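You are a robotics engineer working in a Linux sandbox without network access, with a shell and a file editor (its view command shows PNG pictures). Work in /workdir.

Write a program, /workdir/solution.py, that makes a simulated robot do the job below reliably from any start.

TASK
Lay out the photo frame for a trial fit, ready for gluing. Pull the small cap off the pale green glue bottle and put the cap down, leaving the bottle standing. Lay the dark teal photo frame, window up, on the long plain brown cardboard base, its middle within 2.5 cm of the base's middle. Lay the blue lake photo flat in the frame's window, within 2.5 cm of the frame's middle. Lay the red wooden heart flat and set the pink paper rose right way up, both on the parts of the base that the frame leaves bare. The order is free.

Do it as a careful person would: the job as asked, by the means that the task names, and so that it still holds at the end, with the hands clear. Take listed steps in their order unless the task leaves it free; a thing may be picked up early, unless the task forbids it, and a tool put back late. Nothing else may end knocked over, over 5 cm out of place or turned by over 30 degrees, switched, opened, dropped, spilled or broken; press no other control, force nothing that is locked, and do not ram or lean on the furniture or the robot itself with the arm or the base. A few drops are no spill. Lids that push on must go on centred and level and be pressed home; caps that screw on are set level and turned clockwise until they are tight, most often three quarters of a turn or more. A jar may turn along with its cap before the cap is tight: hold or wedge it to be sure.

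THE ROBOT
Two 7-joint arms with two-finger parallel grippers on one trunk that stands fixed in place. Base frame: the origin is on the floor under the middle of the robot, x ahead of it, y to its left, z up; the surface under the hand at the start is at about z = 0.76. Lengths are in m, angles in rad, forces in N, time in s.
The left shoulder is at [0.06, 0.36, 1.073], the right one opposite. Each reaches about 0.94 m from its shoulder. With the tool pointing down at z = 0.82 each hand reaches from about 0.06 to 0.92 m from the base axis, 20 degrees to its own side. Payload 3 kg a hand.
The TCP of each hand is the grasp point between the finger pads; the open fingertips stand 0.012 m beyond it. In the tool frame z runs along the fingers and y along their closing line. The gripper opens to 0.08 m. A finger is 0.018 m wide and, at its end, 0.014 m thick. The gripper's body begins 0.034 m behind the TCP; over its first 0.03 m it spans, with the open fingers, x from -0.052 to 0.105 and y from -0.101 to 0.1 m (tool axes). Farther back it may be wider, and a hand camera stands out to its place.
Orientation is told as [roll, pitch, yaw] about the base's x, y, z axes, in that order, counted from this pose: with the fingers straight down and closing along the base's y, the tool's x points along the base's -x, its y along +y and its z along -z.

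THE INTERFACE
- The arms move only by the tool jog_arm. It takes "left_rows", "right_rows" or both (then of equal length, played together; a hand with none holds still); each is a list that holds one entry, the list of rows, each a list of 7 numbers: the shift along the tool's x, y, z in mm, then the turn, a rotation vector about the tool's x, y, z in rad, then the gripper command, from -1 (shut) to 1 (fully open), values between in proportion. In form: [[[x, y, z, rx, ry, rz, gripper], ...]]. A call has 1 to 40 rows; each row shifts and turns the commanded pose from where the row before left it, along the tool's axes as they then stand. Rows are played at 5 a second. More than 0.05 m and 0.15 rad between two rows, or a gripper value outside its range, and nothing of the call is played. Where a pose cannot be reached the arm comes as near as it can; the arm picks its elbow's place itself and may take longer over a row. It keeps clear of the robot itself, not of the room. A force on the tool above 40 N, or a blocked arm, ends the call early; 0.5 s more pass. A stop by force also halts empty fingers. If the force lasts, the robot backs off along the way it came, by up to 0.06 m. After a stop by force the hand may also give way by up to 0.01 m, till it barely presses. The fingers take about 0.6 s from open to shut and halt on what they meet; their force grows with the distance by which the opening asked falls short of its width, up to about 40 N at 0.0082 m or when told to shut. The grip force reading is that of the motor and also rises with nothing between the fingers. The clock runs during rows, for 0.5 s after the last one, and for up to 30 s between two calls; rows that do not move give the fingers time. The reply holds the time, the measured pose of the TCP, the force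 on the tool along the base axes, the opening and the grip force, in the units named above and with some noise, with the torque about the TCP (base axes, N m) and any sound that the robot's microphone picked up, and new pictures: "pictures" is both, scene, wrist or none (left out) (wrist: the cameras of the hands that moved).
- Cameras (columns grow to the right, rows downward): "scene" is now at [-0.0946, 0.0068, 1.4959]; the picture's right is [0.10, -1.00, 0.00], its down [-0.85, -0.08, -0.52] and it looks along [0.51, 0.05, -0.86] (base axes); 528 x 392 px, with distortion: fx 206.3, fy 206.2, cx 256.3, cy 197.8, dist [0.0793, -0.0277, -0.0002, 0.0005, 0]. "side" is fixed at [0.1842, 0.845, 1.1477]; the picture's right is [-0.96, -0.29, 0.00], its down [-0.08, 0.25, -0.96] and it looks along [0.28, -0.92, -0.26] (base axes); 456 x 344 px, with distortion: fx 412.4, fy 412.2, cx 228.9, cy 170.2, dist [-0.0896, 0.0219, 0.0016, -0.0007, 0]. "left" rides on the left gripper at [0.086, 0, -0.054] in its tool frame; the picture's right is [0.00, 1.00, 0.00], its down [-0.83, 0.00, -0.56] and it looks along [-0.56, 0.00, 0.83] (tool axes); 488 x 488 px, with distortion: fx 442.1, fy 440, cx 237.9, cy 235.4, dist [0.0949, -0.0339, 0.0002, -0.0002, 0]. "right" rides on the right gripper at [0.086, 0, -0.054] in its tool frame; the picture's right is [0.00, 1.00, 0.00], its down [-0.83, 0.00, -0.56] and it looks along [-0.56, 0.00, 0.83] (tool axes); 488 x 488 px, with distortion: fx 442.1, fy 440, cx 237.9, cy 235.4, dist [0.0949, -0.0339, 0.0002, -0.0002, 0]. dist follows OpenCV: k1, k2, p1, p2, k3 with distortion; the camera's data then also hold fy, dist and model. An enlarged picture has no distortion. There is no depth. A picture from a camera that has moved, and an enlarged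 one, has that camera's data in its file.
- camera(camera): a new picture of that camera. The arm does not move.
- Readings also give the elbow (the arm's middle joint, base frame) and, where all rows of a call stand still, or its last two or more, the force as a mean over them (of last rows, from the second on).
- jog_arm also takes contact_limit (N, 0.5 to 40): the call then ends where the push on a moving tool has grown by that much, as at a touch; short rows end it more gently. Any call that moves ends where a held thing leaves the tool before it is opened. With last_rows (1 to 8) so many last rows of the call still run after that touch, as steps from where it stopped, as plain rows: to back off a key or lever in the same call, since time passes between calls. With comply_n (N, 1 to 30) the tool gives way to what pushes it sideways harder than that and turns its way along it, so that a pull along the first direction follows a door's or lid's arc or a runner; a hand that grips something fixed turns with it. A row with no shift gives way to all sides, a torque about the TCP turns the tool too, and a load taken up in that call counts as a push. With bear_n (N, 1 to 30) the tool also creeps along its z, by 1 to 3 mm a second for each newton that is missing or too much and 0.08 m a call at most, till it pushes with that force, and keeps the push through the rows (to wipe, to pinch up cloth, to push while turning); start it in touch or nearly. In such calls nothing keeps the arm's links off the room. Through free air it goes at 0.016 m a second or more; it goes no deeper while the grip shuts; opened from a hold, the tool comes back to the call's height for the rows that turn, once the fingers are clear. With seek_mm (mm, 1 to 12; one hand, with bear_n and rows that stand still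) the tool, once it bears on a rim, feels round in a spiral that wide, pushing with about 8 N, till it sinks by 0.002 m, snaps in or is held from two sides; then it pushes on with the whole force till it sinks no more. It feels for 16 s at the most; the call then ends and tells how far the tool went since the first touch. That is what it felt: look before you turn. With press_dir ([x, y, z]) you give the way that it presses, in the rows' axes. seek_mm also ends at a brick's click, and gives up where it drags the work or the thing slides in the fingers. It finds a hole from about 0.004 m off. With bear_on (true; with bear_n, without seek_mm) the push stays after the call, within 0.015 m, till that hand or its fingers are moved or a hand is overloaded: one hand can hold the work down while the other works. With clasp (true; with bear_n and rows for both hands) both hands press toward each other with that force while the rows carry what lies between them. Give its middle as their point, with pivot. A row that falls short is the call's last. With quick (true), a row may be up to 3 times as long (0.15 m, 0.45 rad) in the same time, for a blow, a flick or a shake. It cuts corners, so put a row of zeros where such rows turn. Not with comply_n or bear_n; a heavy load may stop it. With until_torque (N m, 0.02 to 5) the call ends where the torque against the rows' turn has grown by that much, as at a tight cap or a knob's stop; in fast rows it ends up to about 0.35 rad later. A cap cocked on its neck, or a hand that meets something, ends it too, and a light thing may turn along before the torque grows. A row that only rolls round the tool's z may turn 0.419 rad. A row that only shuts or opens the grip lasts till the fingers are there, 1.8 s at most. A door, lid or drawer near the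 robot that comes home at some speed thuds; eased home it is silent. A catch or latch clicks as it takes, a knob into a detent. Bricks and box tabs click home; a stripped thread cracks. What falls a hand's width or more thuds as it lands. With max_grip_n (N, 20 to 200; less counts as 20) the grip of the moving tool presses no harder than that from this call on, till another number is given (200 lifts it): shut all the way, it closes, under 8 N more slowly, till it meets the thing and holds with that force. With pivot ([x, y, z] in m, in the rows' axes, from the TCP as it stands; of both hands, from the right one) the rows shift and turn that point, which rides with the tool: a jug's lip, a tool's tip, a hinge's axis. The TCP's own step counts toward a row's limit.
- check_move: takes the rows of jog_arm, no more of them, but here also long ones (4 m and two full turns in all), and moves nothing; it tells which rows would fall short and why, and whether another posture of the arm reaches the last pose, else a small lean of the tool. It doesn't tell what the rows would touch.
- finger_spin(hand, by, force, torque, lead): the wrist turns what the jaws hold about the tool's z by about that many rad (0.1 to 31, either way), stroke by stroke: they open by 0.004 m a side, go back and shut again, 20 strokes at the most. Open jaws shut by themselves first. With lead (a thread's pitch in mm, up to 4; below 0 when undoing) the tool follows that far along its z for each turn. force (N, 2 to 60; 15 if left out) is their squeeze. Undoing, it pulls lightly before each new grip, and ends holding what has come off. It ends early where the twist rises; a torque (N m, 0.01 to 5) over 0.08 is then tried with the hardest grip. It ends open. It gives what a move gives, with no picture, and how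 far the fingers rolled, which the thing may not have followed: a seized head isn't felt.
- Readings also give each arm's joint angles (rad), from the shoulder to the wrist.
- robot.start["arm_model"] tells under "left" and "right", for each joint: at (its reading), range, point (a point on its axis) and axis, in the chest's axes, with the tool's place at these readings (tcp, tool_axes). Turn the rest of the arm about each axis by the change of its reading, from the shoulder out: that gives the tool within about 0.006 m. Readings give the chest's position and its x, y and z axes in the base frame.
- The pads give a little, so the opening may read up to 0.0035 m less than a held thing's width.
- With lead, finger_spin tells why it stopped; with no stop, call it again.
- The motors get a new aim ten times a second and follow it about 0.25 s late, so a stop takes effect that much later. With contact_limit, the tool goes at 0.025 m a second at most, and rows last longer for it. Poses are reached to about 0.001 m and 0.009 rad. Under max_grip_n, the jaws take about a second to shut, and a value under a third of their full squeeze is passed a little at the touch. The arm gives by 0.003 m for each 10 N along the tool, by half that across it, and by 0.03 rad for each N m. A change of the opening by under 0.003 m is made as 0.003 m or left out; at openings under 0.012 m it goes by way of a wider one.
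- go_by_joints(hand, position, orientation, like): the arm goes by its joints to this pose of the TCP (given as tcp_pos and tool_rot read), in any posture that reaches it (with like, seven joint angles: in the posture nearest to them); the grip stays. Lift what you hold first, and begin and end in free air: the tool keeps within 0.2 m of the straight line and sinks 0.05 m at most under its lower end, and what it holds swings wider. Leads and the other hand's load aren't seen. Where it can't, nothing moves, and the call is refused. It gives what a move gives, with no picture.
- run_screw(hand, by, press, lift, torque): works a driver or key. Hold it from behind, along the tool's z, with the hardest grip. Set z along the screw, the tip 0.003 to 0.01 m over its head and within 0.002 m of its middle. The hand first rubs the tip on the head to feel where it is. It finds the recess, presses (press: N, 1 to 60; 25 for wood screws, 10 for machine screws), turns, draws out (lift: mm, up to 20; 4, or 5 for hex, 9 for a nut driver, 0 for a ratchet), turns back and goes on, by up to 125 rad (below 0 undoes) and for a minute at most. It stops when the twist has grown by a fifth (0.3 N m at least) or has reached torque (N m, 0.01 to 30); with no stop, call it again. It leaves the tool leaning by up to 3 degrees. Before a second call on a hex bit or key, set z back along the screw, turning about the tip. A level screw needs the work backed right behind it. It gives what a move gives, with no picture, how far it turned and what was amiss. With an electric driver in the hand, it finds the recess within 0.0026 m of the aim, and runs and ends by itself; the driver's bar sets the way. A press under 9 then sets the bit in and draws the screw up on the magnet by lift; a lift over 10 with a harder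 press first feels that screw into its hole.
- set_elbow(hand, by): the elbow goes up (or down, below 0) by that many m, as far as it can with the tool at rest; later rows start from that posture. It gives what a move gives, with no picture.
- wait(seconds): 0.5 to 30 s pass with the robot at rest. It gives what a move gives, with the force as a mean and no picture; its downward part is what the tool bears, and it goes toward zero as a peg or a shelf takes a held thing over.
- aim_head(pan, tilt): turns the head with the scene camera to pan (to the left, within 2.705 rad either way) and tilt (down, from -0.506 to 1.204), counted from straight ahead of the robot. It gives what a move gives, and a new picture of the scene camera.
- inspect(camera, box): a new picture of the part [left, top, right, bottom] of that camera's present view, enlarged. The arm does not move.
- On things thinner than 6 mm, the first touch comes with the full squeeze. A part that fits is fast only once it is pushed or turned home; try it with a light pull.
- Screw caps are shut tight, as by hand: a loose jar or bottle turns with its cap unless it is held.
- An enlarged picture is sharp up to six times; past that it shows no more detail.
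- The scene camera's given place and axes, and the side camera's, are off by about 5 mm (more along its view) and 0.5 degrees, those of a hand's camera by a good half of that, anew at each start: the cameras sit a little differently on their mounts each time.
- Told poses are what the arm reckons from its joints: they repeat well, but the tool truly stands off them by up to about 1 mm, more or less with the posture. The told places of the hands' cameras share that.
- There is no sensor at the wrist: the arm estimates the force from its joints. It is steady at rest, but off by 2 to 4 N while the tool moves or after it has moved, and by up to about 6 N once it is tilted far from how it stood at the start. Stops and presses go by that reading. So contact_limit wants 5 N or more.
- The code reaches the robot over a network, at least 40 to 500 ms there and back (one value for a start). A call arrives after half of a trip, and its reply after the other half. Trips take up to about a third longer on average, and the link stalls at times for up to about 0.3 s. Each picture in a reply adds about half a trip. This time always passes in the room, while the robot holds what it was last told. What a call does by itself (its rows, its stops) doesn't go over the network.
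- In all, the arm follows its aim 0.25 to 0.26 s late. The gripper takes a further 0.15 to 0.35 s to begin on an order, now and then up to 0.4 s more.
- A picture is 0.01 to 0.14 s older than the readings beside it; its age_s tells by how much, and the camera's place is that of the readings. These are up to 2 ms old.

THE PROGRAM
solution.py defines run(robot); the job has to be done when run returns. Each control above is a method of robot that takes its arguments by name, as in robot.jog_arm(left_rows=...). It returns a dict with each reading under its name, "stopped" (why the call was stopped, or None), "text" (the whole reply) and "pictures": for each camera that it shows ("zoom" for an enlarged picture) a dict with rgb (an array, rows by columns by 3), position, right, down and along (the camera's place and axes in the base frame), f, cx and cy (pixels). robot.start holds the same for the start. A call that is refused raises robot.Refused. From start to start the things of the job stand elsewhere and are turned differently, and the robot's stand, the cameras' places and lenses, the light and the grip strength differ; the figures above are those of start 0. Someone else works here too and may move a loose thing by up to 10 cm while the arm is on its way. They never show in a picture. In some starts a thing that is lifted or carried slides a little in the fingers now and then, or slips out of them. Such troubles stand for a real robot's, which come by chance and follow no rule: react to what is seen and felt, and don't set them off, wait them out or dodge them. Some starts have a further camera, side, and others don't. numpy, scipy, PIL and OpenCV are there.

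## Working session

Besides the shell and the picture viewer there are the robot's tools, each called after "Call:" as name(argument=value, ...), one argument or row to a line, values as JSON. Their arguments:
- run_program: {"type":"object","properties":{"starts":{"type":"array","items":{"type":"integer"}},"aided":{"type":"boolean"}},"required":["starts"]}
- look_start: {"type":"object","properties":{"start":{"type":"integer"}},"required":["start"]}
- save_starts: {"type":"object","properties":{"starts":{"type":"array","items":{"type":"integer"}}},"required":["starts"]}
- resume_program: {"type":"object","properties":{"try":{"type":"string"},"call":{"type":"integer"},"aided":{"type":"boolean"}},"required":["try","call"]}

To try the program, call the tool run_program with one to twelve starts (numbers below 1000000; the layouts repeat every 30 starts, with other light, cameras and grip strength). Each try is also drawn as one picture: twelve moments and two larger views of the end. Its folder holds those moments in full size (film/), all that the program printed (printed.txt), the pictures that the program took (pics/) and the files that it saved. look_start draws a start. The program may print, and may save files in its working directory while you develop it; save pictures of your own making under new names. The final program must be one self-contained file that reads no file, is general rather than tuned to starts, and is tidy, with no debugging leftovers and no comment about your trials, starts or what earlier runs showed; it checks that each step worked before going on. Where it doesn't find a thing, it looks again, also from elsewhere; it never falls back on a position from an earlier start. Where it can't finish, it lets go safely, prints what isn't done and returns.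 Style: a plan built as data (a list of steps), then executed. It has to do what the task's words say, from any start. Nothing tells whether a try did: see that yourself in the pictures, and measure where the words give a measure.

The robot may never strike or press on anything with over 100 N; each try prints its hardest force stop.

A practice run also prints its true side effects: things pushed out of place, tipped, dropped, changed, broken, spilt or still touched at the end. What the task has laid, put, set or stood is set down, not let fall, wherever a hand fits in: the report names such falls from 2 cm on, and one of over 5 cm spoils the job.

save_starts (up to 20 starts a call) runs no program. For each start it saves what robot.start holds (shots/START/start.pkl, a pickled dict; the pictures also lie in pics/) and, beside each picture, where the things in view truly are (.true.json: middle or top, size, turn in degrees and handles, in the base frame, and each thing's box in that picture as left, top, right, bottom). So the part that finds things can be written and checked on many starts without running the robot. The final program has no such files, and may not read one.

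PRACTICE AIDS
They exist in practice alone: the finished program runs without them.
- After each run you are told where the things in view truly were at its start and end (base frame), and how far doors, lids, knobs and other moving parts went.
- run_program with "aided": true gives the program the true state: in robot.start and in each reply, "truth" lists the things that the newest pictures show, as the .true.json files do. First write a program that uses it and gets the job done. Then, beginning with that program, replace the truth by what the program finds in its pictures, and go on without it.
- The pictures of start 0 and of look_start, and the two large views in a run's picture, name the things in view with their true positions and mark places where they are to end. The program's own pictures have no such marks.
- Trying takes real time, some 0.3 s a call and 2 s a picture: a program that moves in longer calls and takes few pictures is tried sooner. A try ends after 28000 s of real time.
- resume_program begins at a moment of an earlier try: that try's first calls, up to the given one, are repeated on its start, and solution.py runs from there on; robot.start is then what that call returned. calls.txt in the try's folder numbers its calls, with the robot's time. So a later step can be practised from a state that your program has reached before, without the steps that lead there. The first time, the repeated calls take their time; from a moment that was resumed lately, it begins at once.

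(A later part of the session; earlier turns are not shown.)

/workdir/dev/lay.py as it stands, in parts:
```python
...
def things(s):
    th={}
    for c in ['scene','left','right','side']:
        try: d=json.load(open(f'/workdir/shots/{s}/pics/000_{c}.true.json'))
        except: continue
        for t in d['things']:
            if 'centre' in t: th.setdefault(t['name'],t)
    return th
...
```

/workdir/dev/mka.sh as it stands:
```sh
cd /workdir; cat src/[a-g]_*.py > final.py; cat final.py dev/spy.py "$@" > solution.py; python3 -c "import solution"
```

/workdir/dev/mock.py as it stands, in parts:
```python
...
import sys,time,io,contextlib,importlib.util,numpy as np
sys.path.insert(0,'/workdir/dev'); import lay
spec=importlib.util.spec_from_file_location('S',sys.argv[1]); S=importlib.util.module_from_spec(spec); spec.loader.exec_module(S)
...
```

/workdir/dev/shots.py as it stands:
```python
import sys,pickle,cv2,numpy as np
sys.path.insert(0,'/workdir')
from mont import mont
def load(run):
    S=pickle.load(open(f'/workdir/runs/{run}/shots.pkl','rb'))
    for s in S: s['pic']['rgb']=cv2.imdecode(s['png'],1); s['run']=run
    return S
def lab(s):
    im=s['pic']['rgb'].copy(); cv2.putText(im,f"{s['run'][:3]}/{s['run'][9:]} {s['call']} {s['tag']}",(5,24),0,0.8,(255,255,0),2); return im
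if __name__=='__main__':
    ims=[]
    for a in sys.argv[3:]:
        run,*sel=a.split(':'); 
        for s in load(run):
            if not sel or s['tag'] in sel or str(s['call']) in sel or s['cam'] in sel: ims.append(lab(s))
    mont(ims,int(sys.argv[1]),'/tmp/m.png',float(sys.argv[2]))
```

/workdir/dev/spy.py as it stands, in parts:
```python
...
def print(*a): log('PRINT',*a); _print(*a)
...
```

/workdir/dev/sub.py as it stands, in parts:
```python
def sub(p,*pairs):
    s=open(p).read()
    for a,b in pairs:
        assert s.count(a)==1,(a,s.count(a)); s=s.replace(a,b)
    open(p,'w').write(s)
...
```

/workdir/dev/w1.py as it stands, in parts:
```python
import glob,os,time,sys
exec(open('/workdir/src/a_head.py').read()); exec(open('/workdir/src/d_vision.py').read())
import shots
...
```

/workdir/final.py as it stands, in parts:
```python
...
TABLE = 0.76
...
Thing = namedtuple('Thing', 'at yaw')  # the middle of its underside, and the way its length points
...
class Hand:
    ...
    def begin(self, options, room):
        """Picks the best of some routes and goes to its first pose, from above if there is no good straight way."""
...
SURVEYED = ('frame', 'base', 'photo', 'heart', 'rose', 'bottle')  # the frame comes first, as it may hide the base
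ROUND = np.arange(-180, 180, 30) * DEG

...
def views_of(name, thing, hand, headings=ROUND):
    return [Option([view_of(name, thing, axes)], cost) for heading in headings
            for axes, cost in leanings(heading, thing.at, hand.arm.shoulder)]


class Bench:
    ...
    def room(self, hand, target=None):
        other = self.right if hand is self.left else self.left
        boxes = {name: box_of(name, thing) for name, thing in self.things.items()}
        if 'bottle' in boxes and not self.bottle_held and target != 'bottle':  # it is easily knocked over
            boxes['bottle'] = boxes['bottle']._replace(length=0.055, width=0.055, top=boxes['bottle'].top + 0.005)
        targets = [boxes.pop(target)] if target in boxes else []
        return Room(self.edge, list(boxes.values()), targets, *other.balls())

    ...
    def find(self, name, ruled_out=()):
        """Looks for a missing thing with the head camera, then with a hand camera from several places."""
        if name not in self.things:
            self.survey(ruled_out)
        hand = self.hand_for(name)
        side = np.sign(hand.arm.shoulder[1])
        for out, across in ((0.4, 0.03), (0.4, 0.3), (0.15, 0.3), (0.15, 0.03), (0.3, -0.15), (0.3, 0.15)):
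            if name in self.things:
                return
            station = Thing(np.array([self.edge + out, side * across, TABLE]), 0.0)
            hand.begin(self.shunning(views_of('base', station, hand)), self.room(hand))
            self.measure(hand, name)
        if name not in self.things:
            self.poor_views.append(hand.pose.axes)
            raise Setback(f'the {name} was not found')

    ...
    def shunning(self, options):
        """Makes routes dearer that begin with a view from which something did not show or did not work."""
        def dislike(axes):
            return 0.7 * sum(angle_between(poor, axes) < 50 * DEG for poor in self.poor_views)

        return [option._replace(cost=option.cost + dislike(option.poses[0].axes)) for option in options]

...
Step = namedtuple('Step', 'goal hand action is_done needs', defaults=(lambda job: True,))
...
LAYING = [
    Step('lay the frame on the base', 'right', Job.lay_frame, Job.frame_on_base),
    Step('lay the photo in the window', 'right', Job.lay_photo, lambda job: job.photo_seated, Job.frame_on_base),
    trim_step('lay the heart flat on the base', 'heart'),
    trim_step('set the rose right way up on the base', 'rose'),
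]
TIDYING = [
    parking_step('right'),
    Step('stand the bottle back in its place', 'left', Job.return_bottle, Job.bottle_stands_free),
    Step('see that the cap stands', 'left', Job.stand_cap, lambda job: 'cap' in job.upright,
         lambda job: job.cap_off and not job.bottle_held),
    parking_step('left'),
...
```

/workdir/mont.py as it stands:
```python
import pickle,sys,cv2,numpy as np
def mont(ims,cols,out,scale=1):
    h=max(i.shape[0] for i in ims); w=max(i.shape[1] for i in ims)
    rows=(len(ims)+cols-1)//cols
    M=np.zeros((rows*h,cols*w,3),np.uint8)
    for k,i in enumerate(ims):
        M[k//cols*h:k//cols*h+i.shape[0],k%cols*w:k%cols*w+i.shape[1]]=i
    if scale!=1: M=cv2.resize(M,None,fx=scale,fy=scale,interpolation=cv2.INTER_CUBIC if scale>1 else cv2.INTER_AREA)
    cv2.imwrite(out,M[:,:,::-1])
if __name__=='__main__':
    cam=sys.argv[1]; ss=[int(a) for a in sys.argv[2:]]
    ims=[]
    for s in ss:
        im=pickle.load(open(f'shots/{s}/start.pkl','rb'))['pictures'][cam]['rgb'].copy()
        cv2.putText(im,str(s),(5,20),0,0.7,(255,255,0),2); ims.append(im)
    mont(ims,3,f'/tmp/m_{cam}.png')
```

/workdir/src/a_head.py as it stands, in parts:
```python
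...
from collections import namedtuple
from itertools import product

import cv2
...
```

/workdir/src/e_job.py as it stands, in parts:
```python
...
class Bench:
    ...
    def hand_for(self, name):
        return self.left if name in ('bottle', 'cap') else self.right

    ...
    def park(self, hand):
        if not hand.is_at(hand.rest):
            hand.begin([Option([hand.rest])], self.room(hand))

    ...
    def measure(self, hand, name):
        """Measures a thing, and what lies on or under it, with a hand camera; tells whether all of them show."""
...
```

Call:
run_program(
  starts=[113,114,115,116,117,118,119,142,124,126,135,138],
)

```text
start 113: the program ran to its end; ended at 303 s after 199 calls; force stops 0; side effects: none; picture: runs/043_start113/film.png
truly, at the start (base frame, m): glue bottle middle [0.724, 0.253, 0.824], turned 30.0 degrees; photo frame middle [0.319, -0.048, 0.765], turned -90.0 degrees; cardboard base top [0.48, -0.11, 0.77], turned -4.0 degrees; lake photo middle [0.6, 0.04, 0.761], its own corners [[0.548, 0.066, 0.76], [0.556, 0.002, 0.76], [0.652, 0.014, 0.76], [0.644, 0.077, 0.76]], 100% lying open; wooden heart middle [0.647, -0.19, 0.762], turned 0.0 degrees; cardboard base middle [0.479, -0.112, 0.765], turned 0.0 degrees; rolled paper rose middle [0.398, -0.316, 0.766], turned -124.0 degrees; glue bottle cap middle [0.724, 0.253, 0.88], turned 30.0 degrees; cardboard dress cut-out middle [0.655, 0.335, 0.762], turned -85.0 degrees; masking tape roll middle [0.78, -0.15, 0.769], turned -90.0 degrees; green paper sheet middle [0.65, -0.468, 0.762], its own corners [[0.541, -0.323, 0.761], [0.549, -0.618, 0.77], [0.759, -0.611, 0.774], [0.751, -0.317, 0.761]], 100% lying open; cardboard strut middle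 [0.7, 0.41, 0.762], turned -102.0 degrees
truly, at the end (base frame, m): glue bottle middle [0.725, 0.256, 0.824], turned 30.0 degrees; photo frame middle [0.479, -0.111, 0.775], turned -95.0 degrees; cardboard base top [0.48, -0.11, 0.77], turned -4.0 degrees; lake photo middle [0.482, -0.112, 0.776], its own corners [[0.437, -0.075, 0.774], [0.431, -0.139, 0.774], [0.527, -0.148, 0.774], [0.534, -0.085, 0.774]], 100% lying open; wooden heart middle [0.484, -0.026, 0.772], turned -56.0 degrees; cardboard base middle [0.479, -0.112, 0.765], turned 0.0 degrees; rolled paper rose middle [0.474, -0.196, 0.776], turned 175.0 degrees; glue bottle cap middle [0.447, 0.265, 0.771], turned -21.0 degrees; poppies photo middle [0.575, 0.56, 0.762], its own corners [[0.532, 0.599, 0.76], [0.522, 0.536, 0.76], [0.618, 0.521, 0.76], [0.628, 0.584, 0.76]], 100% lying open
truly, parts that move: printer power key slides from 0 (shut) to 2 (open) mm: -0 at the start, -0 to -0 on the way, -0 at the end; printer print key slides from 0 (shut) to 2 (open) mm: -0 at the start, -0 to -0 on the way, -0 at the end
All done.

start 114: the program ran to its end; ended at 440 s after 275 calls; force stops 0; side effects: none; picture: runs/043_start114/film.png
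truly, at the start (base frame, m): glue bottle middle [0.793, 0.116, 0.824], turned -126.0 degrees; photo frame middle [0.346, -0.118, 0.765], turned -90.0 degrees; cardboard base top [0.603, -0.213, 0.77], turned 89.0 degrees; lake photo middle [0.65, -0.11, 0.761], its own corners [[0.598, -0.084, 0.76], [0.606, -0.148, 0.76], [0.702, -0.136, 0.76], [0.694, -0.073, 0.76]], 100% lying open; wooden heart middle [0.667, -0.411, 0.762], turned -22.0 degrees; cardboard base middle [0.605, -0.214, 0.765], turned 93.0 degrees; rolled paper rose middle [0.382, -0.275, 0.766], turned -122.0 degrees; glue bottle cap middle [0.793, 0.116, 0.88], turned -126.0 degrees; cardboard dress cut-out middle [0.705, 0.185, 0.762], turned -85.0 degrees; cardboard strut middle [0.75, 0.26, 0.762], turned -102.0 degrees; poppies photo middle [0.625, 0.41, 0.762], its own corners [[0.582, 0.449, 0.76], [0.572, 0.386, 0.76], [0.668, 0.371, 0.76], [0.678, 0.434, 0.76]], 100% lying open; marked backing board middle [0.76, 0.385, 0.762], turned -4.0 degrees; glue brush middle [0.866, 0.293, 0.765], turned -86.0 degrees; masking tape roll middle [0.83, -0.3, 0.769], turned -90.0 degrees; paint brush middle [0.904, 0.323, 0.765], turned -93.0 degrees; glue pot lid middle [0.965, 0.15, 0.807], turned -90.0 degrees
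truly, at the end (base frame, m): glue bottle middle [0.794, 0.116, 0.824], turned -126.0 degrees; photo frame middle [0.603, -0.211, 0.775], turned 177.0 degrees; cardboard base top [0.603, -0.213, 0.77], turned 89.0 degrees; lake photo middle [0.602, -0.214, 0.775], its own corners [[0.635, -0.166, 0.774], [0.572, -0.164, 0.774], [0.569, -0.261, 0.774], [0.632, -0.263, 0.774]], 100% lying open; wooden heart middle [0.692, -0.213, 0.772], turned 33.0 degrees; cardboard base middle [0.605, -0.214, 0.765], turned 93.0 degrees; rolled paper rose middle [0.518, -0.211, 0.776], turned 178.0 degrees; glue bottle cap middle [0.452, 0.265, 0.771], turned -168.0 degrees; poppies photo middle [0.625, 0.41, 0.762], its own corners [[0.582, 0.449, 0.76], [0.572, 0.386, 0.76], [0.668, 0.371, 0.76], [0.678, 0.434, 0.76]], 100% lying open
Trying to lay the heart flat on the base: the heart is not in the fingers (opening 0.0010 m).
All done.

start 115: the program ran to its end; ended at 313 s after 205 calls; force stops 0; side effects: none; picture: runs/043_start115/film.png
truly, at the start (base frame, m): glue bottle middle [0.635, 0.326, 0.824], turned -74.0 degrees; photo frame middle [0.535, 0.048, 0.765], turned -90.0 degrees; cardboard base top [0.58, -0.21, 0.77], turned -4.0 degrees; lake photo middle [0.7, -0.06, 0.761], its own corners [[0.648, -0.034, 0.76], [0.656, -0.098, 0.76], [0.752, -0.086, 0.76], [0.744, -0.023, 0.76]], 100% lying open; wooden heart middle [0.7, -0.246, 0.762], turned -7.0 degrees; cardboard base middle [0.579, -0.212, 0.765], turned 0.0 degrees; rolled paper rose middle [0.423, -0.299, 0.766], turned -114.0 degrees; glue bottle cap middle [0.635, 0.326, 0.88], turned -74.0 degrees; cardboard dress cut-out middle [0.755, 0.235, 0.762], turned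 -85.0 degrees; poppies photo middle [0.675, 0.46, 0.762], its own corners [[0.632, 0.499, 0.76], [0.622, 0.436, 0.76], [0.718, 0.421, 0.76], [0.728, 0.484, 0.76]], 100% lying open; cardboard strut middle [0.8, 0.31, 0.762], turned -102.0 degrees; masking tape roll middle [0.88, -0.25, 0.769], turned -90.0 degrees; marked backing board middle [0.81, 0.435, 0.762], turned -4.0 degrees
truly, at the end (base frame, m): glue bottle middle [0.637, 0.326, 0.824], turned -78.0 degrees; photo frame middle [0.58, -0.209, 0.775], turned -95.0 degrees; cardboard base top [0.58, -0.21, 0.77], turned -4.0 degrees; lake photo middle [0.583, -0.21, 0.776], its own corners [[0.537, -0.175, 0.774], [0.532, -0.238, 0.774], [0.629, -0.246, 0.774], [0.634, -0.182, 0.774]], 100% lying open; wooden heart middle [0.587, -0.125, 0.772], turned 46.0 degrees; cardboard base middle [0.579, -0.212, 0.765], turned 0.0 degrees; rolled paper rose middle [0.573, -0.294, 0.776], turned -114.0 degrees; glue bottle cap middle [0.454, 0.266, 0.771], turned -145.0 degrees
Trying to hold the bottle: the bottle has shifted in the fingers.
All done.

start 116: the program ran to its end; ended at 309 s after 199 calls; force stops 0; side effects: none; picture: runs/043_start116/film.png
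truly, at the start (base frame, m): glue bottle middle [0.626, 0.062, 0.824], turned 63.0 degrees; photo frame middle [0.462, 0.047, 0.765], turned -90.0 degrees; cardboard base top [0.538, -0.187, 0.77], turned 95.0 degrees; lake photo middle [0.6, -0.06, 0.761], its own corners [[0.548, -0.034, 0.76], [0.556, -0.098, 0.76], [0.652, -0.086, 0.76], [0.644, -0.023, 0.76]], 100% lying open; wooden heart middle [0.658, -0.289, 0.762], turned -8.0 degrees; cardboard base middle [0.54, -0.187, 0.765], turned 98.0 degrees; rolled paper rose middle [0.481, -0.379, 0.766], turned -150.0 degrees; glue bottle cap middle [0.626, 0.062, 0.88], turned 63.0 degrees; cardboard dress cut-out middle [0.655, 0.235, 0.762], turned -85.0 degrees; cardboard strut middle [0.7, 0.31, 0.762], turned -102.0 degrees; poppies photo middle [0.575, 0.46, 0.762], its own corners [[0.532, 0.499, 0.76], [0.522, 0.436, 0.76], [0.618, 0.421, 0.76], [0.628, 0.484, 0.76]], 100% lying open; marked backing board middle [0.71, 0.435, 0.762], turned -4.0 degrees; masking tape roll middle [0.78, -0.25, 0.769], turned -90.0 degrees; glue brush middle [0.816, 0.343, 0.765], turned -86.0 degrees; paint brush middle [0.854, 0.373, 0.765], turned -93.0 degrees; glue pot lid middle [0.915, 0.2, 0.807], turned -90.0 degrees
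truly, at the end (base frame, m): glue bottle middle [0.626, 0.061, 0.824], turned 63.0 degrees; photo frame middle [0.539, -0.189, 0.775], turned -178.0 degrees; cardboard base top [0.538, -0.187, 0.77], turned 95.0 degrees; lake photo middle [0.539, -0.192, 0.776], its own corners [[0.569, -0.141, 0.774], [0.505, -0.145, 0.774], [0.51, -0.242, 0.774], [0.574, -0.238, 0.774]], 100% lying open; wooden heart middle [0.628, -0.182, 0.772], turned 60.0 degrees; cardboard base middle [0.54, -0.187, 0.765], turned 98.0 degrees; rolled paper rose middle [0.455, -0.191, 0.776], turned -149.0 degrees; poppies photo middle [0.575, 0.46, 0.762], its own corners [[0.532, 0.499, 0.76], [0.522, 0.436, 0.76], [0.618, 0.421, 0.76], [0.628, 0.484, 0.76]], 100% lying open; glue bottle cap middle [0.452, 0.266, 0.771], turned 29.0 degrees
All done.

start 117: the program ran to its end; ended at 298 s after 189 calls; force stops 0; side effects: none; picture: runs/043_start117/film.png
truly, at the start (base frame, m): glue bottle middle [0.701, 0.278, 0.824], turned -114.0 degrees; photo frame middle [0.564, 0.04, 0.765], turned -90.0 degrees; cardboard base top [0.7, -0.213, 0.77], turned -169.0 degrees; lake photo middle [0.8, -0.01, 0.761], its own corners [[0.748, 0.016, 0.76], [0.756, -0.048, 0.76], [0.852, -0.036, 0.76], [0.844, 0.027, 0.76]], 100% lying open; wooden heart middle [0.839, -0.314, 0.762], turned 144.0 degrees; cardboard base middle [0.7, -0.211, 0.765], turned -166.0 degrees; rolled paper rose middle [0.552, -0.31, 0.766], turned 13.0 degrees; glue bottle cap middle [0.701, 0.278, 0.88], turned -114.0 degrees
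truly, at the end (base frame, m): glue bottle middle [0.7, 0.278, 0.824], turned -116.0 degrees; photo frame middle [0.699, -0.215, 0.775], turned -82.0 degrees; cardboard base top [0.7, -0.213, 0.77], turned -169.0 degrees; lake photo middle [0.702, -0.213, 0.776], its own corners [[0.65, -0.189, 0.774], [0.659, -0.252, 0.774], [0.755, -0.238, 0.774], [0.745, -0.175, 0.774]], 100% lying open; wooden heart middle [0.716, -0.298, 0.772], turned 150.0 degrees; cardboard base middle [0.7, -0.211, 0.765], turned -166.0 degrees; rolled paper rose middle [0.685, -0.127, 0.776], turned 15.0 degrees
truly, parts that move: printer power key slides from 0 (shut) to 2 (open) mm: -0 at the start, -0 to -0 on the way, -0 at the end
All done.

start 118: the program ran to its end; ended at 345 s after 193 calls; force stops 0; side effects: none; picture: runs/043_start118/film.png
truly, at the start (base frame, m): glue bottle middle [0.679, 0.364, 0.824], turned -120.0 degrees; photo frame middle [0.548, 0.079, 0.765], turned -90.0 degrees; cardboard base top [0.63, -0.16, 0.77], turned -4.0 degrees; lake photo middle [0.75, -0.01, 0.761], its own corners [[0.698, 0.016, 0.76], [0.706, -0.048, 0.76], [0.802, -0.036, 0.76], [0.794, 0.027, 0.76]], 100% lying open; wooden heart middle [0.769, -0.197, 0.762], turned -46.0 degrees; cardboard base middle [0.629, -0.162, 0.765], turned 0.0 degrees; rolled paper rose middle [0.539, -0.329, 0.766], turned -173.0 degrees; glue bottle cap middle [0.679, 0.364, 0.88], turned -120.0 degrees; poppies photo middle [0.725, 0.51, 0.762], its own corners [[0.682, 0.549, 0.76], [0.672, 0.486, 0.76], [0.768, 0.471, 0.76], [0.778, 0.534, 0.76]], 100% lying open; cardboard dress cut-out middle [0.805, 0.285, 0.762], turned -85.0 degrees; cardboard strut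 middle [0.85, 0.36, 0.762], turned -102.0 degrees; marked backing board middle [0.86, 0.485, 0.762], turned -4.0 degrees
truly, at the end (base frame, m): glue bottle middle [0.681, 0.366, 0.824], turned -120.0 degrees; photo frame middle [0.628, -0.159, 0.775], turned -95.0 degrees; cardboard base top [0.63, -0.16, 0.77], turned -4.0 degrees; lake photo middle [0.631, -0.161, 0.776], its own corners [[0.585, -0.126, 0.774], [0.58, -0.19, 0.774], [0.677, -0.197, 0.774], [0.681, -0.133, 0.774]], 100% lying open; wooden heart middle [0.634, -0.071, 0.772], turned -46.0 degrees; cardboard base middle [0.629, -0.162, 0.765], turned 0.0 degrees; rolled paper rose middle [0.624, -0.245, 0.776], turned -171.0 degrees; glue bottle cap middle [0.448, 0.272, 0.771], turned 180.0 degrees
truly, parts that move: printer power key slides from 0 (shut) to 2 (open) mm: -0 at the start, -0 to -0 on the way, -0 at the end
Trying to lay the frame on the base: the frame is not in the fingers (opening 0.0000 m).
All done.

start 119: the program ran to its end; ended at 341 s after 218 calls; force stops 0; side effects: none; picture: runs/043_start119/film.png
truly, at the start (base frame, m): glue bottle middle [0.786, 0.192, 0.824], turned 24.0 degrees; photo frame middle [0.353, 0.098, 0.765], turned -90.0 degrees; cardboard base top [0.48, -0.11, 0.77], turned -4.0 degrees; lake photo middle [0.6, 0.04, 0.761], its own corners [[0.548, 0.066, 0.76], [0.556, 0.002, 0.76], [0.652, 0.014, 0.76], [0.644, 0.078, 0.76]], 100% lying open; wooden heart middle [0.63, -0.232, 0.762], turned 37.0 degrees; cardboard base middle [0.479, -0.112, 0.765], turned 0.0 degrees; rolled paper rose middle [0.424, -0.334, 0.766], turned -4.0 degrees; masking tape roll middle [0.78, -0.15, 0.769], turned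 -90.0 degrees; glue bottle cap middle [0.786, 0.192, 0.88], turned 24.0 degrees; cardboard dress cut-out middle [0.655, 0.335, 0.762], turned -85.0 degrees; green paper sheet middle [0.65, -0.468, 0.762], its own corners [[0.541, -0.323, 0.761], [0.549, -0.618, 0.77], [0.759, -0.611, 0.774], [0.751, -0.317, 0.761]], 100% lying open
truly, at the end (base frame, m): glue bottle middle [0.787, 0.193, 0.824], turned 22.0 degrees; photo frame middle [0.481, -0.11, 0.775], turned -96.0 degrees; cardboard base top [0.48, -0.11, 0.77], turned -4.0 degrees; lake photo middle [0.484, -0.112, 0.776], its own corners [[0.439, -0.075, 0.774], [0.433, -0.139, 0.774], [0.529, -0.149, 0.774], [0.536, -0.085, 0.774]], 100% lying open; wooden heart middle [0.486, -0.029, 0.772], turned 30.0 degrees; cardboard base middle [0.479, -0.112, 0.765], turned 0.0 degrees; rolled paper rose middle [0.475, -0.196, 0.776], turned -5.0 degrees; glue bottle cap middle [0.446, 0.267, 0.771], turned -23.0 degrees; poppies photo middle [0.575, 0.56, 0.762], its own corners [[0.532, 0.599, 0.76], [0.522, 0.536, 0.76], [0.618, 0.521, 0.76], [0.628, 0.584, 0.76]], 100% lying open
truly, parts that move: printer power key slides from 0 (shut) to 2 (open) mm: -0 at the start, -0 to -0 on the way, -0 at the end; printer print key slides from 0 (shut) to 2 (open) mm: -0 at the start, -0 to -0 on the way, -0 at the end
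All done.

start 142: the program ran to its end; ended at 347 s after 238 calls; force stops 0; side effects: none; picture: runs/043_start142/film.png
truly, at the start (base frame, m): glue bottle middle [0.826, 0.146, 0.824], turned 121.0 degrees; photo frame middle [0.567, -0.024, 0.765], turned -90.0 degrees; cardboard base top [0.722, -0.263, 0.77], turned 34.0 degrees; lake photo middle [0.8, -0.06, 0.761], its own corners [[0.748, -0.034, 0.76], [0.756, -0.098, 0.76], [0.852, -0.086, 0.76], [0.844, -0.023, 0.76]], 100% lying open; wooden heart middle [0.897, -0.309, 0.762], turned 34.0 degrees; cardboard base middle [0.723, -0.265, 0.765], turned 38.0 degrees; rolled paper rose middle [0.605, -0.421, 0.766], turned -55.0 degrees; glue bottle cap middle [0.826, 0.146, 0.88], turned 121.0 degrees; cardboard dress cut-out middle [0.855, 0.235, 0.762], turned -85.0 degrees; cardboard strut middle [0.9, 0.31, 0.762], turned -102.0 degrees; poppies photo middle [0.775, 0.46, 0.762], its own corners [[0.732, 0.499, 0.76], [0.722, 0.436, 0.76], [0.818, 0.421, 0.76], [0.828, 0.484, 0.76]], 100% lying open
truly, at the end (base frame, m): glue bottle middle [0.824, 0.145, 0.824], turned 121.0 degrees; photo frame middle [0.725, -0.251, 0.775], turned -59.0 degrees; cardboard base top [0.722, -0.263, 0.77], turned 34.0 degrees; lake photo middle [0.728, -0.25, 0.775], its own corners [[0.67, -0.246, 0.774], [0.701, -0.301, 0.774], [0.786, -0.254, 0.774], [0.754, -0.198, 0.774]], 100% lying open; wooden heart middle [0.769, -0.334, 0.772], turned -25.0 degrees; cardboard base middle [0.723, -0.265, 0.765], turned 38.0 degrees; rolled paper rose middle [0.673, -0.186, 0.776], turned -55.0 degrees
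Trying to pull the cap off and put it down: the right hand did not get there: stopped in row 8 (right hand): the held thing left the tool; the commanded pose is now the measured one.
Trying to lay the frame on the base: the right hand did not get there: stopped in row 23 (right hand): the held thing left the tool; the commanded pose is now the measured one.
Trying to set the rose right way up on the base: the rose is not in the fingers (opening 0.0000 m).
All done.

start 124: the program ran to its end; ended at 359 s after 219 calls; force stops 0; side effects: none; picture: runs/043_start124/film.png
truly, at the start (base frame, m): glue bottle middle [0.684, 0.081, 0.824], turned 171.0 degrees; photo frame middle [0.56, 0.103, 0.765], turned -90.0 degrees; cardboard base top [0.683, -0.184, 0.77], turned -146.0 degrees; lake photo middle [0.75, -0.01, 0.761], its own corners [[0.698, 0.016, 0.76], [0.706, -0.048, 0.76], [0.802, -0.036, 0.76], [0.794, 0.027, 0.76]], 100% lying open; wooden heart middle [0.872, -0.288, 0.762], turned -4.0 degrees; cardboard base middle [0.682, -0.182, 0.765], turned -142.0 degrees; rolled paper rose middle [0.517, -0.299, 0.766], turned -150.0 degrees; glue bottle cap middle [0.684, 0.081, 0.88], turned 171.0 degrees; green paper sheet middle [0.8, -0.518, 0.762], its own corners [[0.691, -0.373, 0.761], [0.699, -0.668, 0.77], [0.909, -0.662, 0.774], [0.901, -0.367, 0.761]], 100% lying open; masking tape roll middle [0.93, -0.2, 0.769], turned -90.0 degrees; cardboard dress cut-out middle [0.805, 0.285, 0.762], turned -85.0 degrees
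truly, at the end (base frame, m): glue bottle middle [0.682, 0.088, 0.824], turned 171.0 degrees; photo frame middle [0.685, -0.182, 0.775], turned -59.0 degrees; cardboard base top [0.684, -0.184, 0.77], turned -146.0 degrees; lake photo middle [0.688, -0.181, 0.776], its own corners [[0.63, -0.179, 0.774], [0.663, -0.234, 0.774], [0.746, -0.183, 0.774], [0.713, -0.129, 0.774]], 100% lying open; wooden heart middle [0.732, -0.259, 0.772], turned -3.0 degrees; cardboard base middle [0.683, -0.182, 0.765], turned -143.0 degrees; rolled paper rose middle [0.637, -0.11, 0.776], turned -150.0 degrees; glue bottle cap middle [0.451, 0.262, 0.771], turned 134.0 degrees
truly, parts that move: printer print key slides from 0 (shut) to 2 (open) mm: -0 at the start, -0 to -0 on the way, -0 at the end; printer power key slides from 0 (shut) to 2 (open) mm: -0 at the start, -0 to -0 on the way, -0 at the end
All done.

start 126: the program ran to its end; ended at 321 s after 207 calls; force stops 0; side effects: none; picture: runs/043_start126/film.png
truly, at the start (base frame, m): glue bottle middle [0.759, 0.309, 0.824], turned -31.0 degrees; photo frame middle [0.507, -0.017, 0.765], turned -90.0 degrees; cardboard base top [0.68, -0.21, 0.77], turned -4.0 degrees; lake photo middle [0.8, -0.06, 0.761], its own corners [[0.748, -0.034, 0.76], [0.756, -0.098, 0.76], [0.852, -0.086, 0.76], [0.844, -0.023, 0.76]], 100% lying open; wooden heart middle [0.853, -0.257, 0.762], turned 104.0 degrees; cardboard base middle [0.679, -0.212, 0.765], turned 0.0 degrees; rolled paper rose middle [0.584, -0.239, 0.766], turned 56.0 degrees; glue bottle cap middle [0.759, 0.309, 0.88], turned -31.0 degrees; poppies photo middle [0.775, 0.46, 0.762], its own corners [[0.732, 0.499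, 0.76], [0.722, 0.436, 0.76], [0.818, 0.421, 0.76], [0.828, 0.484, 0.76]], 100% lying open
truly, at the end (base frame, m): glue bottle middle [0.76, 0.31, 0.824], turned -31.0 degrees; photo frame middle [0.683, -0.209, 0.775], turned -95.0 degrees; cardboard base top [0.68, -0.21, 0.77], turned -4.0 degrees; lake photo middle [0.686, -0.21, 0.776], its own corners [[0.64, -0.174, 0.774], [0.635, -0.237, 0.774], [0.731, -0.246, 0.774], [0.737, -0.182, 0.774]], 100% lying open; wooden heart middle [0.687, -0.126, 0.772], turned 40.0 degrees; cardboard base middle [0.679, -0.212, 0.765], turned 0.0 degrees; rolled paper rose middle [0.671, -0.296, 0.776], turned 54.0 degrees
All done.

start 135: the program ran to its end; ended at 374 s after 244 calls; force stops 0; side effects: none; picture: runs/043_start135/film.png
truly, at the start (base frame, m): glue bottle middle [0.886, 0.096, 0.824], turned 71.0 degrees; photo frame middle [0.526, 0.093, 0.765], turned -90.0 degrees; cardboard base top [0.68, -0.21, 0.77], turned -4.0 degrees; lake photo middle [0.8, -0.06, 0.761], its own corners [[0.748, -0.034, 0.76], [0.756, -0.098, 0.76], [0.852, -0.086, 0.76], [0.844, -0.023, 0.76]], 100% lying open; wooden heart middle [0.851, -0.245, 0.762], turned 12.0 degrees; cardboard base middle [0.679, -0.212, 0.765], turned 0.0 degrees; rolled paper rose middle [0.54, -0.276, 0.766], turned -3.0 degrees; glue bottle cap middle [0.886, 0.096, 0.88], turned 71.0 degrees; cardboard dress cut-out middle [0.855, 0.235, 0.762], turned -85.0 degrees; poppies photo middle [0.775, 0.46, 0.762], its own corners [[0.732, 0.499, 0.76], [0.722, 0.436, 0.76], [0.818, 0.421, 0.76], [0.828, 0.484, 0.76]], 100% lying open
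truly, at the end (base frame, m): glue bottle middle [0.89, 0.099, 0.824], turned 70.0 degrees; photo frame middle [0.681, -0.212, 0.775], turned -96.0 degrees; cardboard base top [0.68, -0.21, 0.77], turned -4.0 degrees; lake photo middle [0.684, -0.212, 0.775], its own corners [[0.638, -0.176, 0.774], [0.632, -0.24, 0.774], [0.729, -0.249, 0.774], [0.735, -0.185, 0.774]], 100% lying open; wooden heart middle [0.687, -0.127, 0.772], turned -43.0 degrees; cardboard base middle [0.679, -0.212, 0.765], turned 0.0 degrees; rolled paper rose middle [0.674, -0.298, 0.776], turned -3.0 degrees
truly, parts that move: printer power key slides from 0 (shut) to 2 (open) mm: -0 at the start, -0 to -0 on the way, -0 at the end
All done.

start 138: the program ran to its end; ended at 444 s after 305 calls; force stops 0; side effects: none; picture: runs/043_start138/film.png
truly, at the start (base frame, m): glue bottle middle [0.751, -0.002, 0.824], turned 105.0 degrees; photo frame middle [0.526, -0.134, 0.765], turned -90.0 degrees; cardboard base top [0.68, -0.26, 0.77], turned -4.0 degrees; lake photo middle [0.8, -0.11, 0.761], its own corners [[0.748, -0.084, 0.76], [0.756, -0.148, 0.76], [0.852, -0.136, 0.76], [0.844, -0.072, 0.76]], 100% lying open; wooden heart middle [0.868, -0.371, 0.762], turned -108.0 degrees; cardboard base middle [0.679, -0.262, 0.765], turned 0.0 degrees; rolled paper rose middle [0.533, -0.46, 0.766], turned -85.0 degrees; glue bottle cap middle [0.751, -0.002, 0.88], turned 105.0 degrees; cardboard dress cut-out middle [0.855, 0.185, 0.762], turned -85.0 degrees
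truly, at the end (base frame, m): glue bottle middle [0.75, -0.003, 0.824], turned 106.0 degrees; photo frame middle [0.68, -0.262, 0.775], turned -96.0 degrees; cardboard base top [0.68, -0.26, 0.77], turned -4.0 degrees; lake photo middle [0.683, -0.262, 0.775], its own corners [[0.637, -0.227, 0.774], [0.632, -0.291, 0.774], [0.729, -0.298, 0.774], [0.734, -0.234, 0.774]], 100% lying open; wooden heart middle [0.686, -0.176, 0.772], turned -44.0 degrees; cardboard base middle [0.679, -0.262, 0.765], turned 0.0 degrees; rolled paper rose middle [0.672, -0.348, 0.776], turned -145.0 degrees
truly, parts that move: printer print key slides from 0 (shut) to 2 (open) mm: -0 at the start, -0 to -0 on the way, -0 at the end; printer power key slides from 0 (shut) to 2 (open) mm: -0 at the start, -0 to -0 on the way, -0 at the end
Trying to hold the bottle: the bottle has shifted in the fingers.
Trying to set the rose right way up on the base: the rose is not in the fingers (opening 0.0005 m).
Trying to set the rose right way up on the base: the rose was not found.
All done.
```

```bash
cd /workdir; echo == 114; awk '/STEP lay the heart/{f=1} /STEP set the rose/{f=0} f' runs/043_start114/log.txt | grep -E "STEP|see|survey|PRINT|n=4 p=\[[^]]*0\.7[789]" | cut -c1-150; echo == 138; awk '/STEP set the rose/{f=1} /STEP take the right/{f=0} f' runs/043_start138/log.txt | grep -E "STEP|see|survey|PRINT|stopped|n=4 p=\[[^]]*0\.7[789]" | cut -c1-150; echo == 142; grep -E "see .* cap|PRINT|STEP" runs/043_start142/log.txt | cut -c1-150
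```

```text
== 114
STEP lay the heart flat on the base 152
 see 154 heart 0.87 [ 0.6668 -0.4102  0.76  ] 69.0 
 see 156 heart 0.92 [ 0.6684 -0.4109  0.76  ] 75.0 
  161 t=279.7 jog r n=4 p=[0.6725, -0.4092, 0.7735] F=[-0.7, -1.2, -1.0] op=0.001 
PRINT Trying to lay the heart flat on the base: the heart is not in the fingers (opening 0.0010 m).
  162 t=281.2 jog r n=4 p=[0.6724, -0.4092, 0.7734] F=[-0.6, -1.3, -1.0] op=0.001 
 see 166 heart 0.67 [ 0.6021 -0.4226  0.76  ] 78.0 
 see 168 heart 0.87 [ 0.6005 -0.4244  0.76  ] 60.0 
 see 172 heart 0.91 [ 0.6019 -0.4224  0.76  ] 66.0 
  177 t=311.6 jog r n=4 p=[0.606, -0.4216, 0.7733] F=[0.1, -0.4, -1.2] op=0.0274 
 see 183 frame 0.58 [ 0.6037 -0.211   0.77  ] 267.1 
 see 183 base 0.66 [ 0.6042 -0.2138  0.76  ] -1.9 
 see 183 heart 0.88 [ 0.69   -0.2124  0.77  ] 123.0 
 see 185 heart 0.89 [ 0.6919 -0.2108  0.77  ] 123.0 
== 138
STEP set the rose right way up on the base 170
 see 172 rose 0.74 [ 0.5321 -0.4604  0.76  ] 0.0 
 see 174 rose 0.79 [ 0.5317 -0.4616  0.76  ] 0.0 
  177 t=287.6 jog r n=25 p=[0.5317, -0.4618, 0.7724] F=[-0.8, 1.5, -0.6] op=0.043 stopped in row 21 (right hand): the force on the tool changed by as 
  179 t=291.7 jog r n=4 p=[0.5319, -0.4618, 0.7725] F=[0.3, 0.9, -1.0] op=0.0005 
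PRINT Trying to set the rose right way up on the base: the rose is not in the fingers (opening 0.0005 m).
  180 t=293.1 jog r n=4 p=[0.5319, -0.4618, 0.7725] F=[0.3, 0.9, -1.0] op=0.0005 
 see 184 rose 0.08 NONE 
 see 186 rose 0.00 NONE 
 survey rose 0.00 NONE
 see 194 rose 0.00 NONE 
 see 196 rose 0.00 NONE 
 see 198 rose 0.22 NONE 
 see 200 rose 0.00 NONE 
 see 202 rose 0.00 NONE 
 see 204 rose 0.00 NONE 
PRINT Trying to set the rose right way up on the base: the rose was not found.
 survey rose 0.00 NONE
 see 212 rose 0.00 NONE 
 see 214 rose 0.00 NONE 
 see 216 rose 0.75 [ 0.609 -0.492  0.76 ] 0.0 
 see 219 rose 0.72 [ 0.607  -0.4924  0.76  ] 0.0 
 see 221 rose 0.81 [ 0.6078 -0.4924  0.76  ] 0.0 
  224 t=361.8 jog r n=24 p=[0.6076, -0.492, 0.7722] F=[-0.6, 0.5, -0.8] op=0.0434 stopped in row 21 (right hand): the force on the tool changed by as 
  226 t=365.4 jog r n=4 p=[0.6075, -0.4922, 0.7727] F=[-0.4, 0.6, -1.8] op=0.0233 
 see 232 frame 0.59 [ 0.6795 -0.262   0.77  ] -5.6 
 see 232 base 0.64 [ 0.6777 -0.2604  0.76  ] 85.2 
 see 232 heart 0.87 [ 0.6851 -0.1737  0.77  ] 45.0 
 see 232 rose 0.84 [ 0.6717 -0.3493  0.77  ] 0.0 
 see 234 rose 0.74 [ 0.6695 -0.3499  0.77  ] 0.0 
== 142
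STEP look over the table 0
STEP true the cameras 7
STEP hold the bottle 14
STEP pull the cap off and put it down 72
PRINT Trying to pull the cap off and put it down: the right hand did not get there: stopped in row 8 (right hand): the held thing left the tool; the c
STEP lay the frame on the base 84
PRINT Trying to lay the frame on the base: the right hand did not get there: stopped in row 23 (right hand): the held thing left the tool; the command
STEP lay the photo in the window 97
STEP lay the heart flat on the base 126
STEP set the rose right way up on the base 144
PRINT Trying to set the rose right way up on the base: the rose is not in the fingers (opening 0.0000 m).
STEP take the right hand clear 175
STEP stand the bottle back in its place 176
STEP see that the cap stands 230
 see 232 cap 0.69 [0.5443 0.1916 0.76  ] 231.0 tilt None
STEP take the left hand clear 232
STEP look over the finished work 233
STEP take the right hand clear 237
PRINT All done.
```

```bash
cd /workdir; python3 dev/shots.py 4 0.7 043_start138:174:184:186:196:198:216:219:190
```

```text
(no output)
```

View /tmp/m.png

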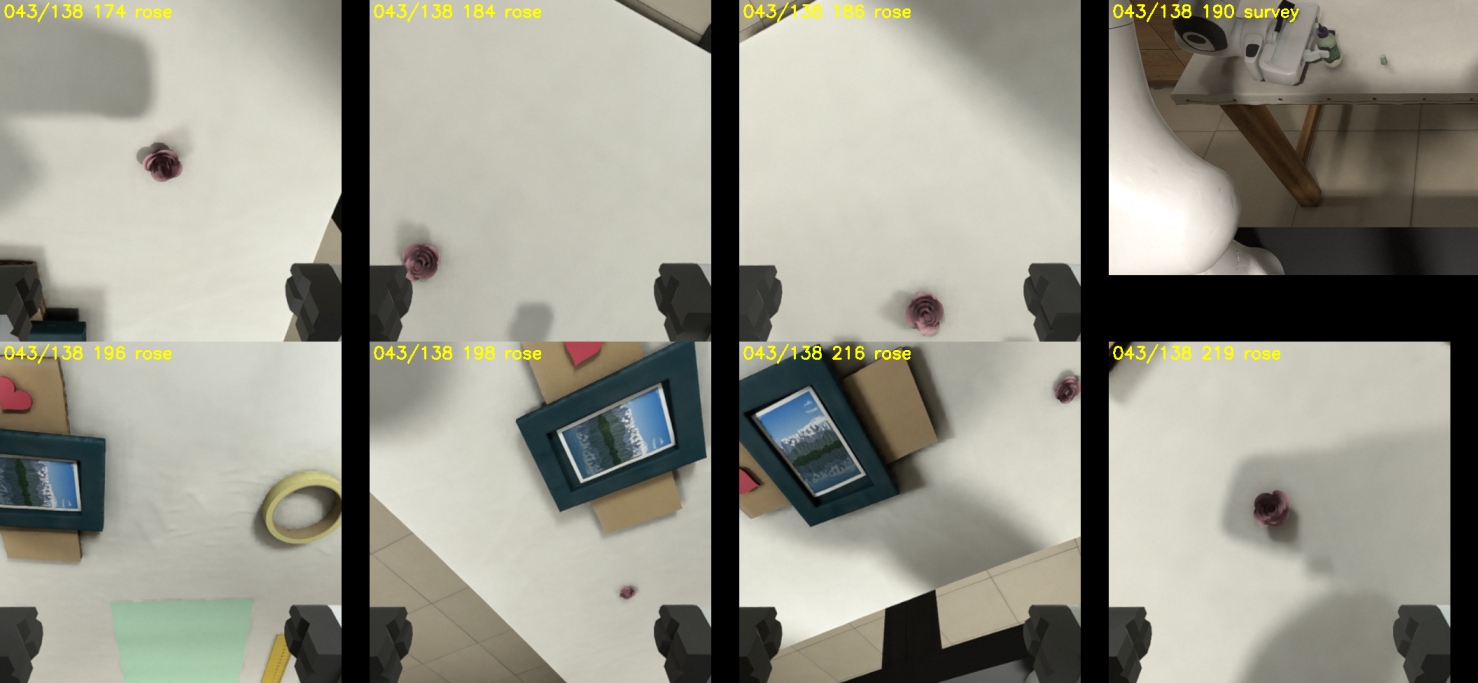

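```bash
cd /workdir; cat > /tmp/ed.py <<'E'
import sys; sys.path.insert(0,'/workdir/dev')
from sub import *
sub('src/e_job.py',
('''        """Looks for a missing thing with the head camera, then with a hand camera from several places."""
''','''        """Looks for a missing thing with the head camera, then with a hand camera at its last place and all round."""
'''),
('''        for out, across in ((0.4, 0.03), (0.4, 0.3), (0.15, 0.3), (0.15, 0.03), (0.3, -0.15), (0.3, 0.15)):
            if name in self.things:
                return
            station = Thing(np.array([self.edge + out, side * across, TABLE]), 0.0)
            hand.begin(self.shunning(views_of('base', station, hand)), self.room(hand))
''','''        places = [self.last_places[name]] if name in self.last_places else []
        for place in places + [np.array([self.edge + out, side * across, TABLE]) for out, across in SEARCHED]:
            if name in self.things:
                return
            hand.begin(self.shunning(views_of('base', Thing(place, 0.0), hand)), self.room(hand))
'''),
('''ROUND = np.arange''','''# Where a hand camera looks for a missing thing: how far in from the table's edge, and how far to the hand's side.
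SEARCHED = ((0.4, 0.03), (0.4, 0.3), (0.15, 0.47), (0.15, 0.28), (0.15, 0.03), (0.3, -0.15), (0.3, 0.15))
ROUND = np.arange'''))
E
python3 /tmp/ed.py; sh dev/mka.sh; awk 'length>120' final.py; grep -n "def find" -A18 final.py; sed -n 176,186p runs/043_start138/calls.txt
```

```text
903:    def find(self, name, ruled_out=()):
904-        """Looks for a missing thing with the head camera, then with a hand camera at its last place and all round."""
905-        if name not in self.things:
906-            self.survey(ruled_out)
907-        hand = self.hand_for(name)
908-        side = np.sign(hand.arm.shoulder[1])
909-        places = [self.last_places[name]] if name in self.last_places else []
910-        for place in places + [np.array([self.edge + out, side * across, TABLE]) for out, across in SEARCHED]:
911-            if name in self.things:
912-                return
913-            hand.begin(self.shunning(views_of('base', Thing(place, 0.0), hand)), self.room(hand))
914-            self.measure(hand, name)
915-        if name not in self.things:
916-            self.poor_views.append(hand.pose.axes)
917-            raise Setback(f'the {name} was not found')
918-
919-    def see(self, view, name):
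920-        """Measures a thing near where it was, or anywhere in the chart if it is missing; tells whether it shows."""
921-        old = self.things.get(name)
176 282.7 s jog_arm
177 287.6 s jog_arm
178 288.5 s jog_arm
179 291.7 s jog_arm
180 293.1 s jog_arm
181 294.6 s jog_arm
182 298.2 s jog_arm
183 300.7 s jog_arm
184 300.8 s camera
185 303.2 s jog_arm
186 303.3 s camera
```

```bash
cd /workdir; cat > /tmp/ed.py <<'E'
import sys; sys.path.insert(0,'/workdir/dev')
from sub import *
sub('src/e_job.py',
('''            hand.begin(self.shunning(views_of('base', Thing(place, 0.0), hand)), self.room(hand))
            self.measure(hand, name)
''','''            with suppress(NoWay):
                hand.begin(self.shunning(views_of('base', Thing(place, 0.0), hand)), self.room(hand))
                self.measure(hand, name)
'''))
sub('src/a_head.py',("from itertools import product\n","from contextlib import suppress\nfrom itertools import product\n"))
E
python3 /tmp/ed.py; cat > /tmp/st.py <<'E'


def search(job):
    for name in ('rose','cap'):
        hand=job.hand_for(name); side=np.sign(hand.arm.shoulder[1])
        places=[job.things['heart' if name=='rose' else 'bottle'].at]+[np.array([job.edge+o,side*a,TABLE]) for o,a in SEARCHED]
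        for k,p in enumerate(places):
            try: hand.begin(views_of('base',Thing(p,0.0),hand),job.room(hand))
            except NoWay: print('Trying',name,k)
        job.park(hand)
    job.reviewed=True
PLAN=[PLAN[0],Step('x','right',search,lambda job:job.reviewed)]
UNCAPPING=LAYING=TIDYING=[]
E
sh dev/mka.sh /tmp/st.py; sh dev/mk2.sh 0 30; sh dev/mka.sh
```

```text
30 runs: sim 44.3667 calls 20 swings 0 at limit 
```

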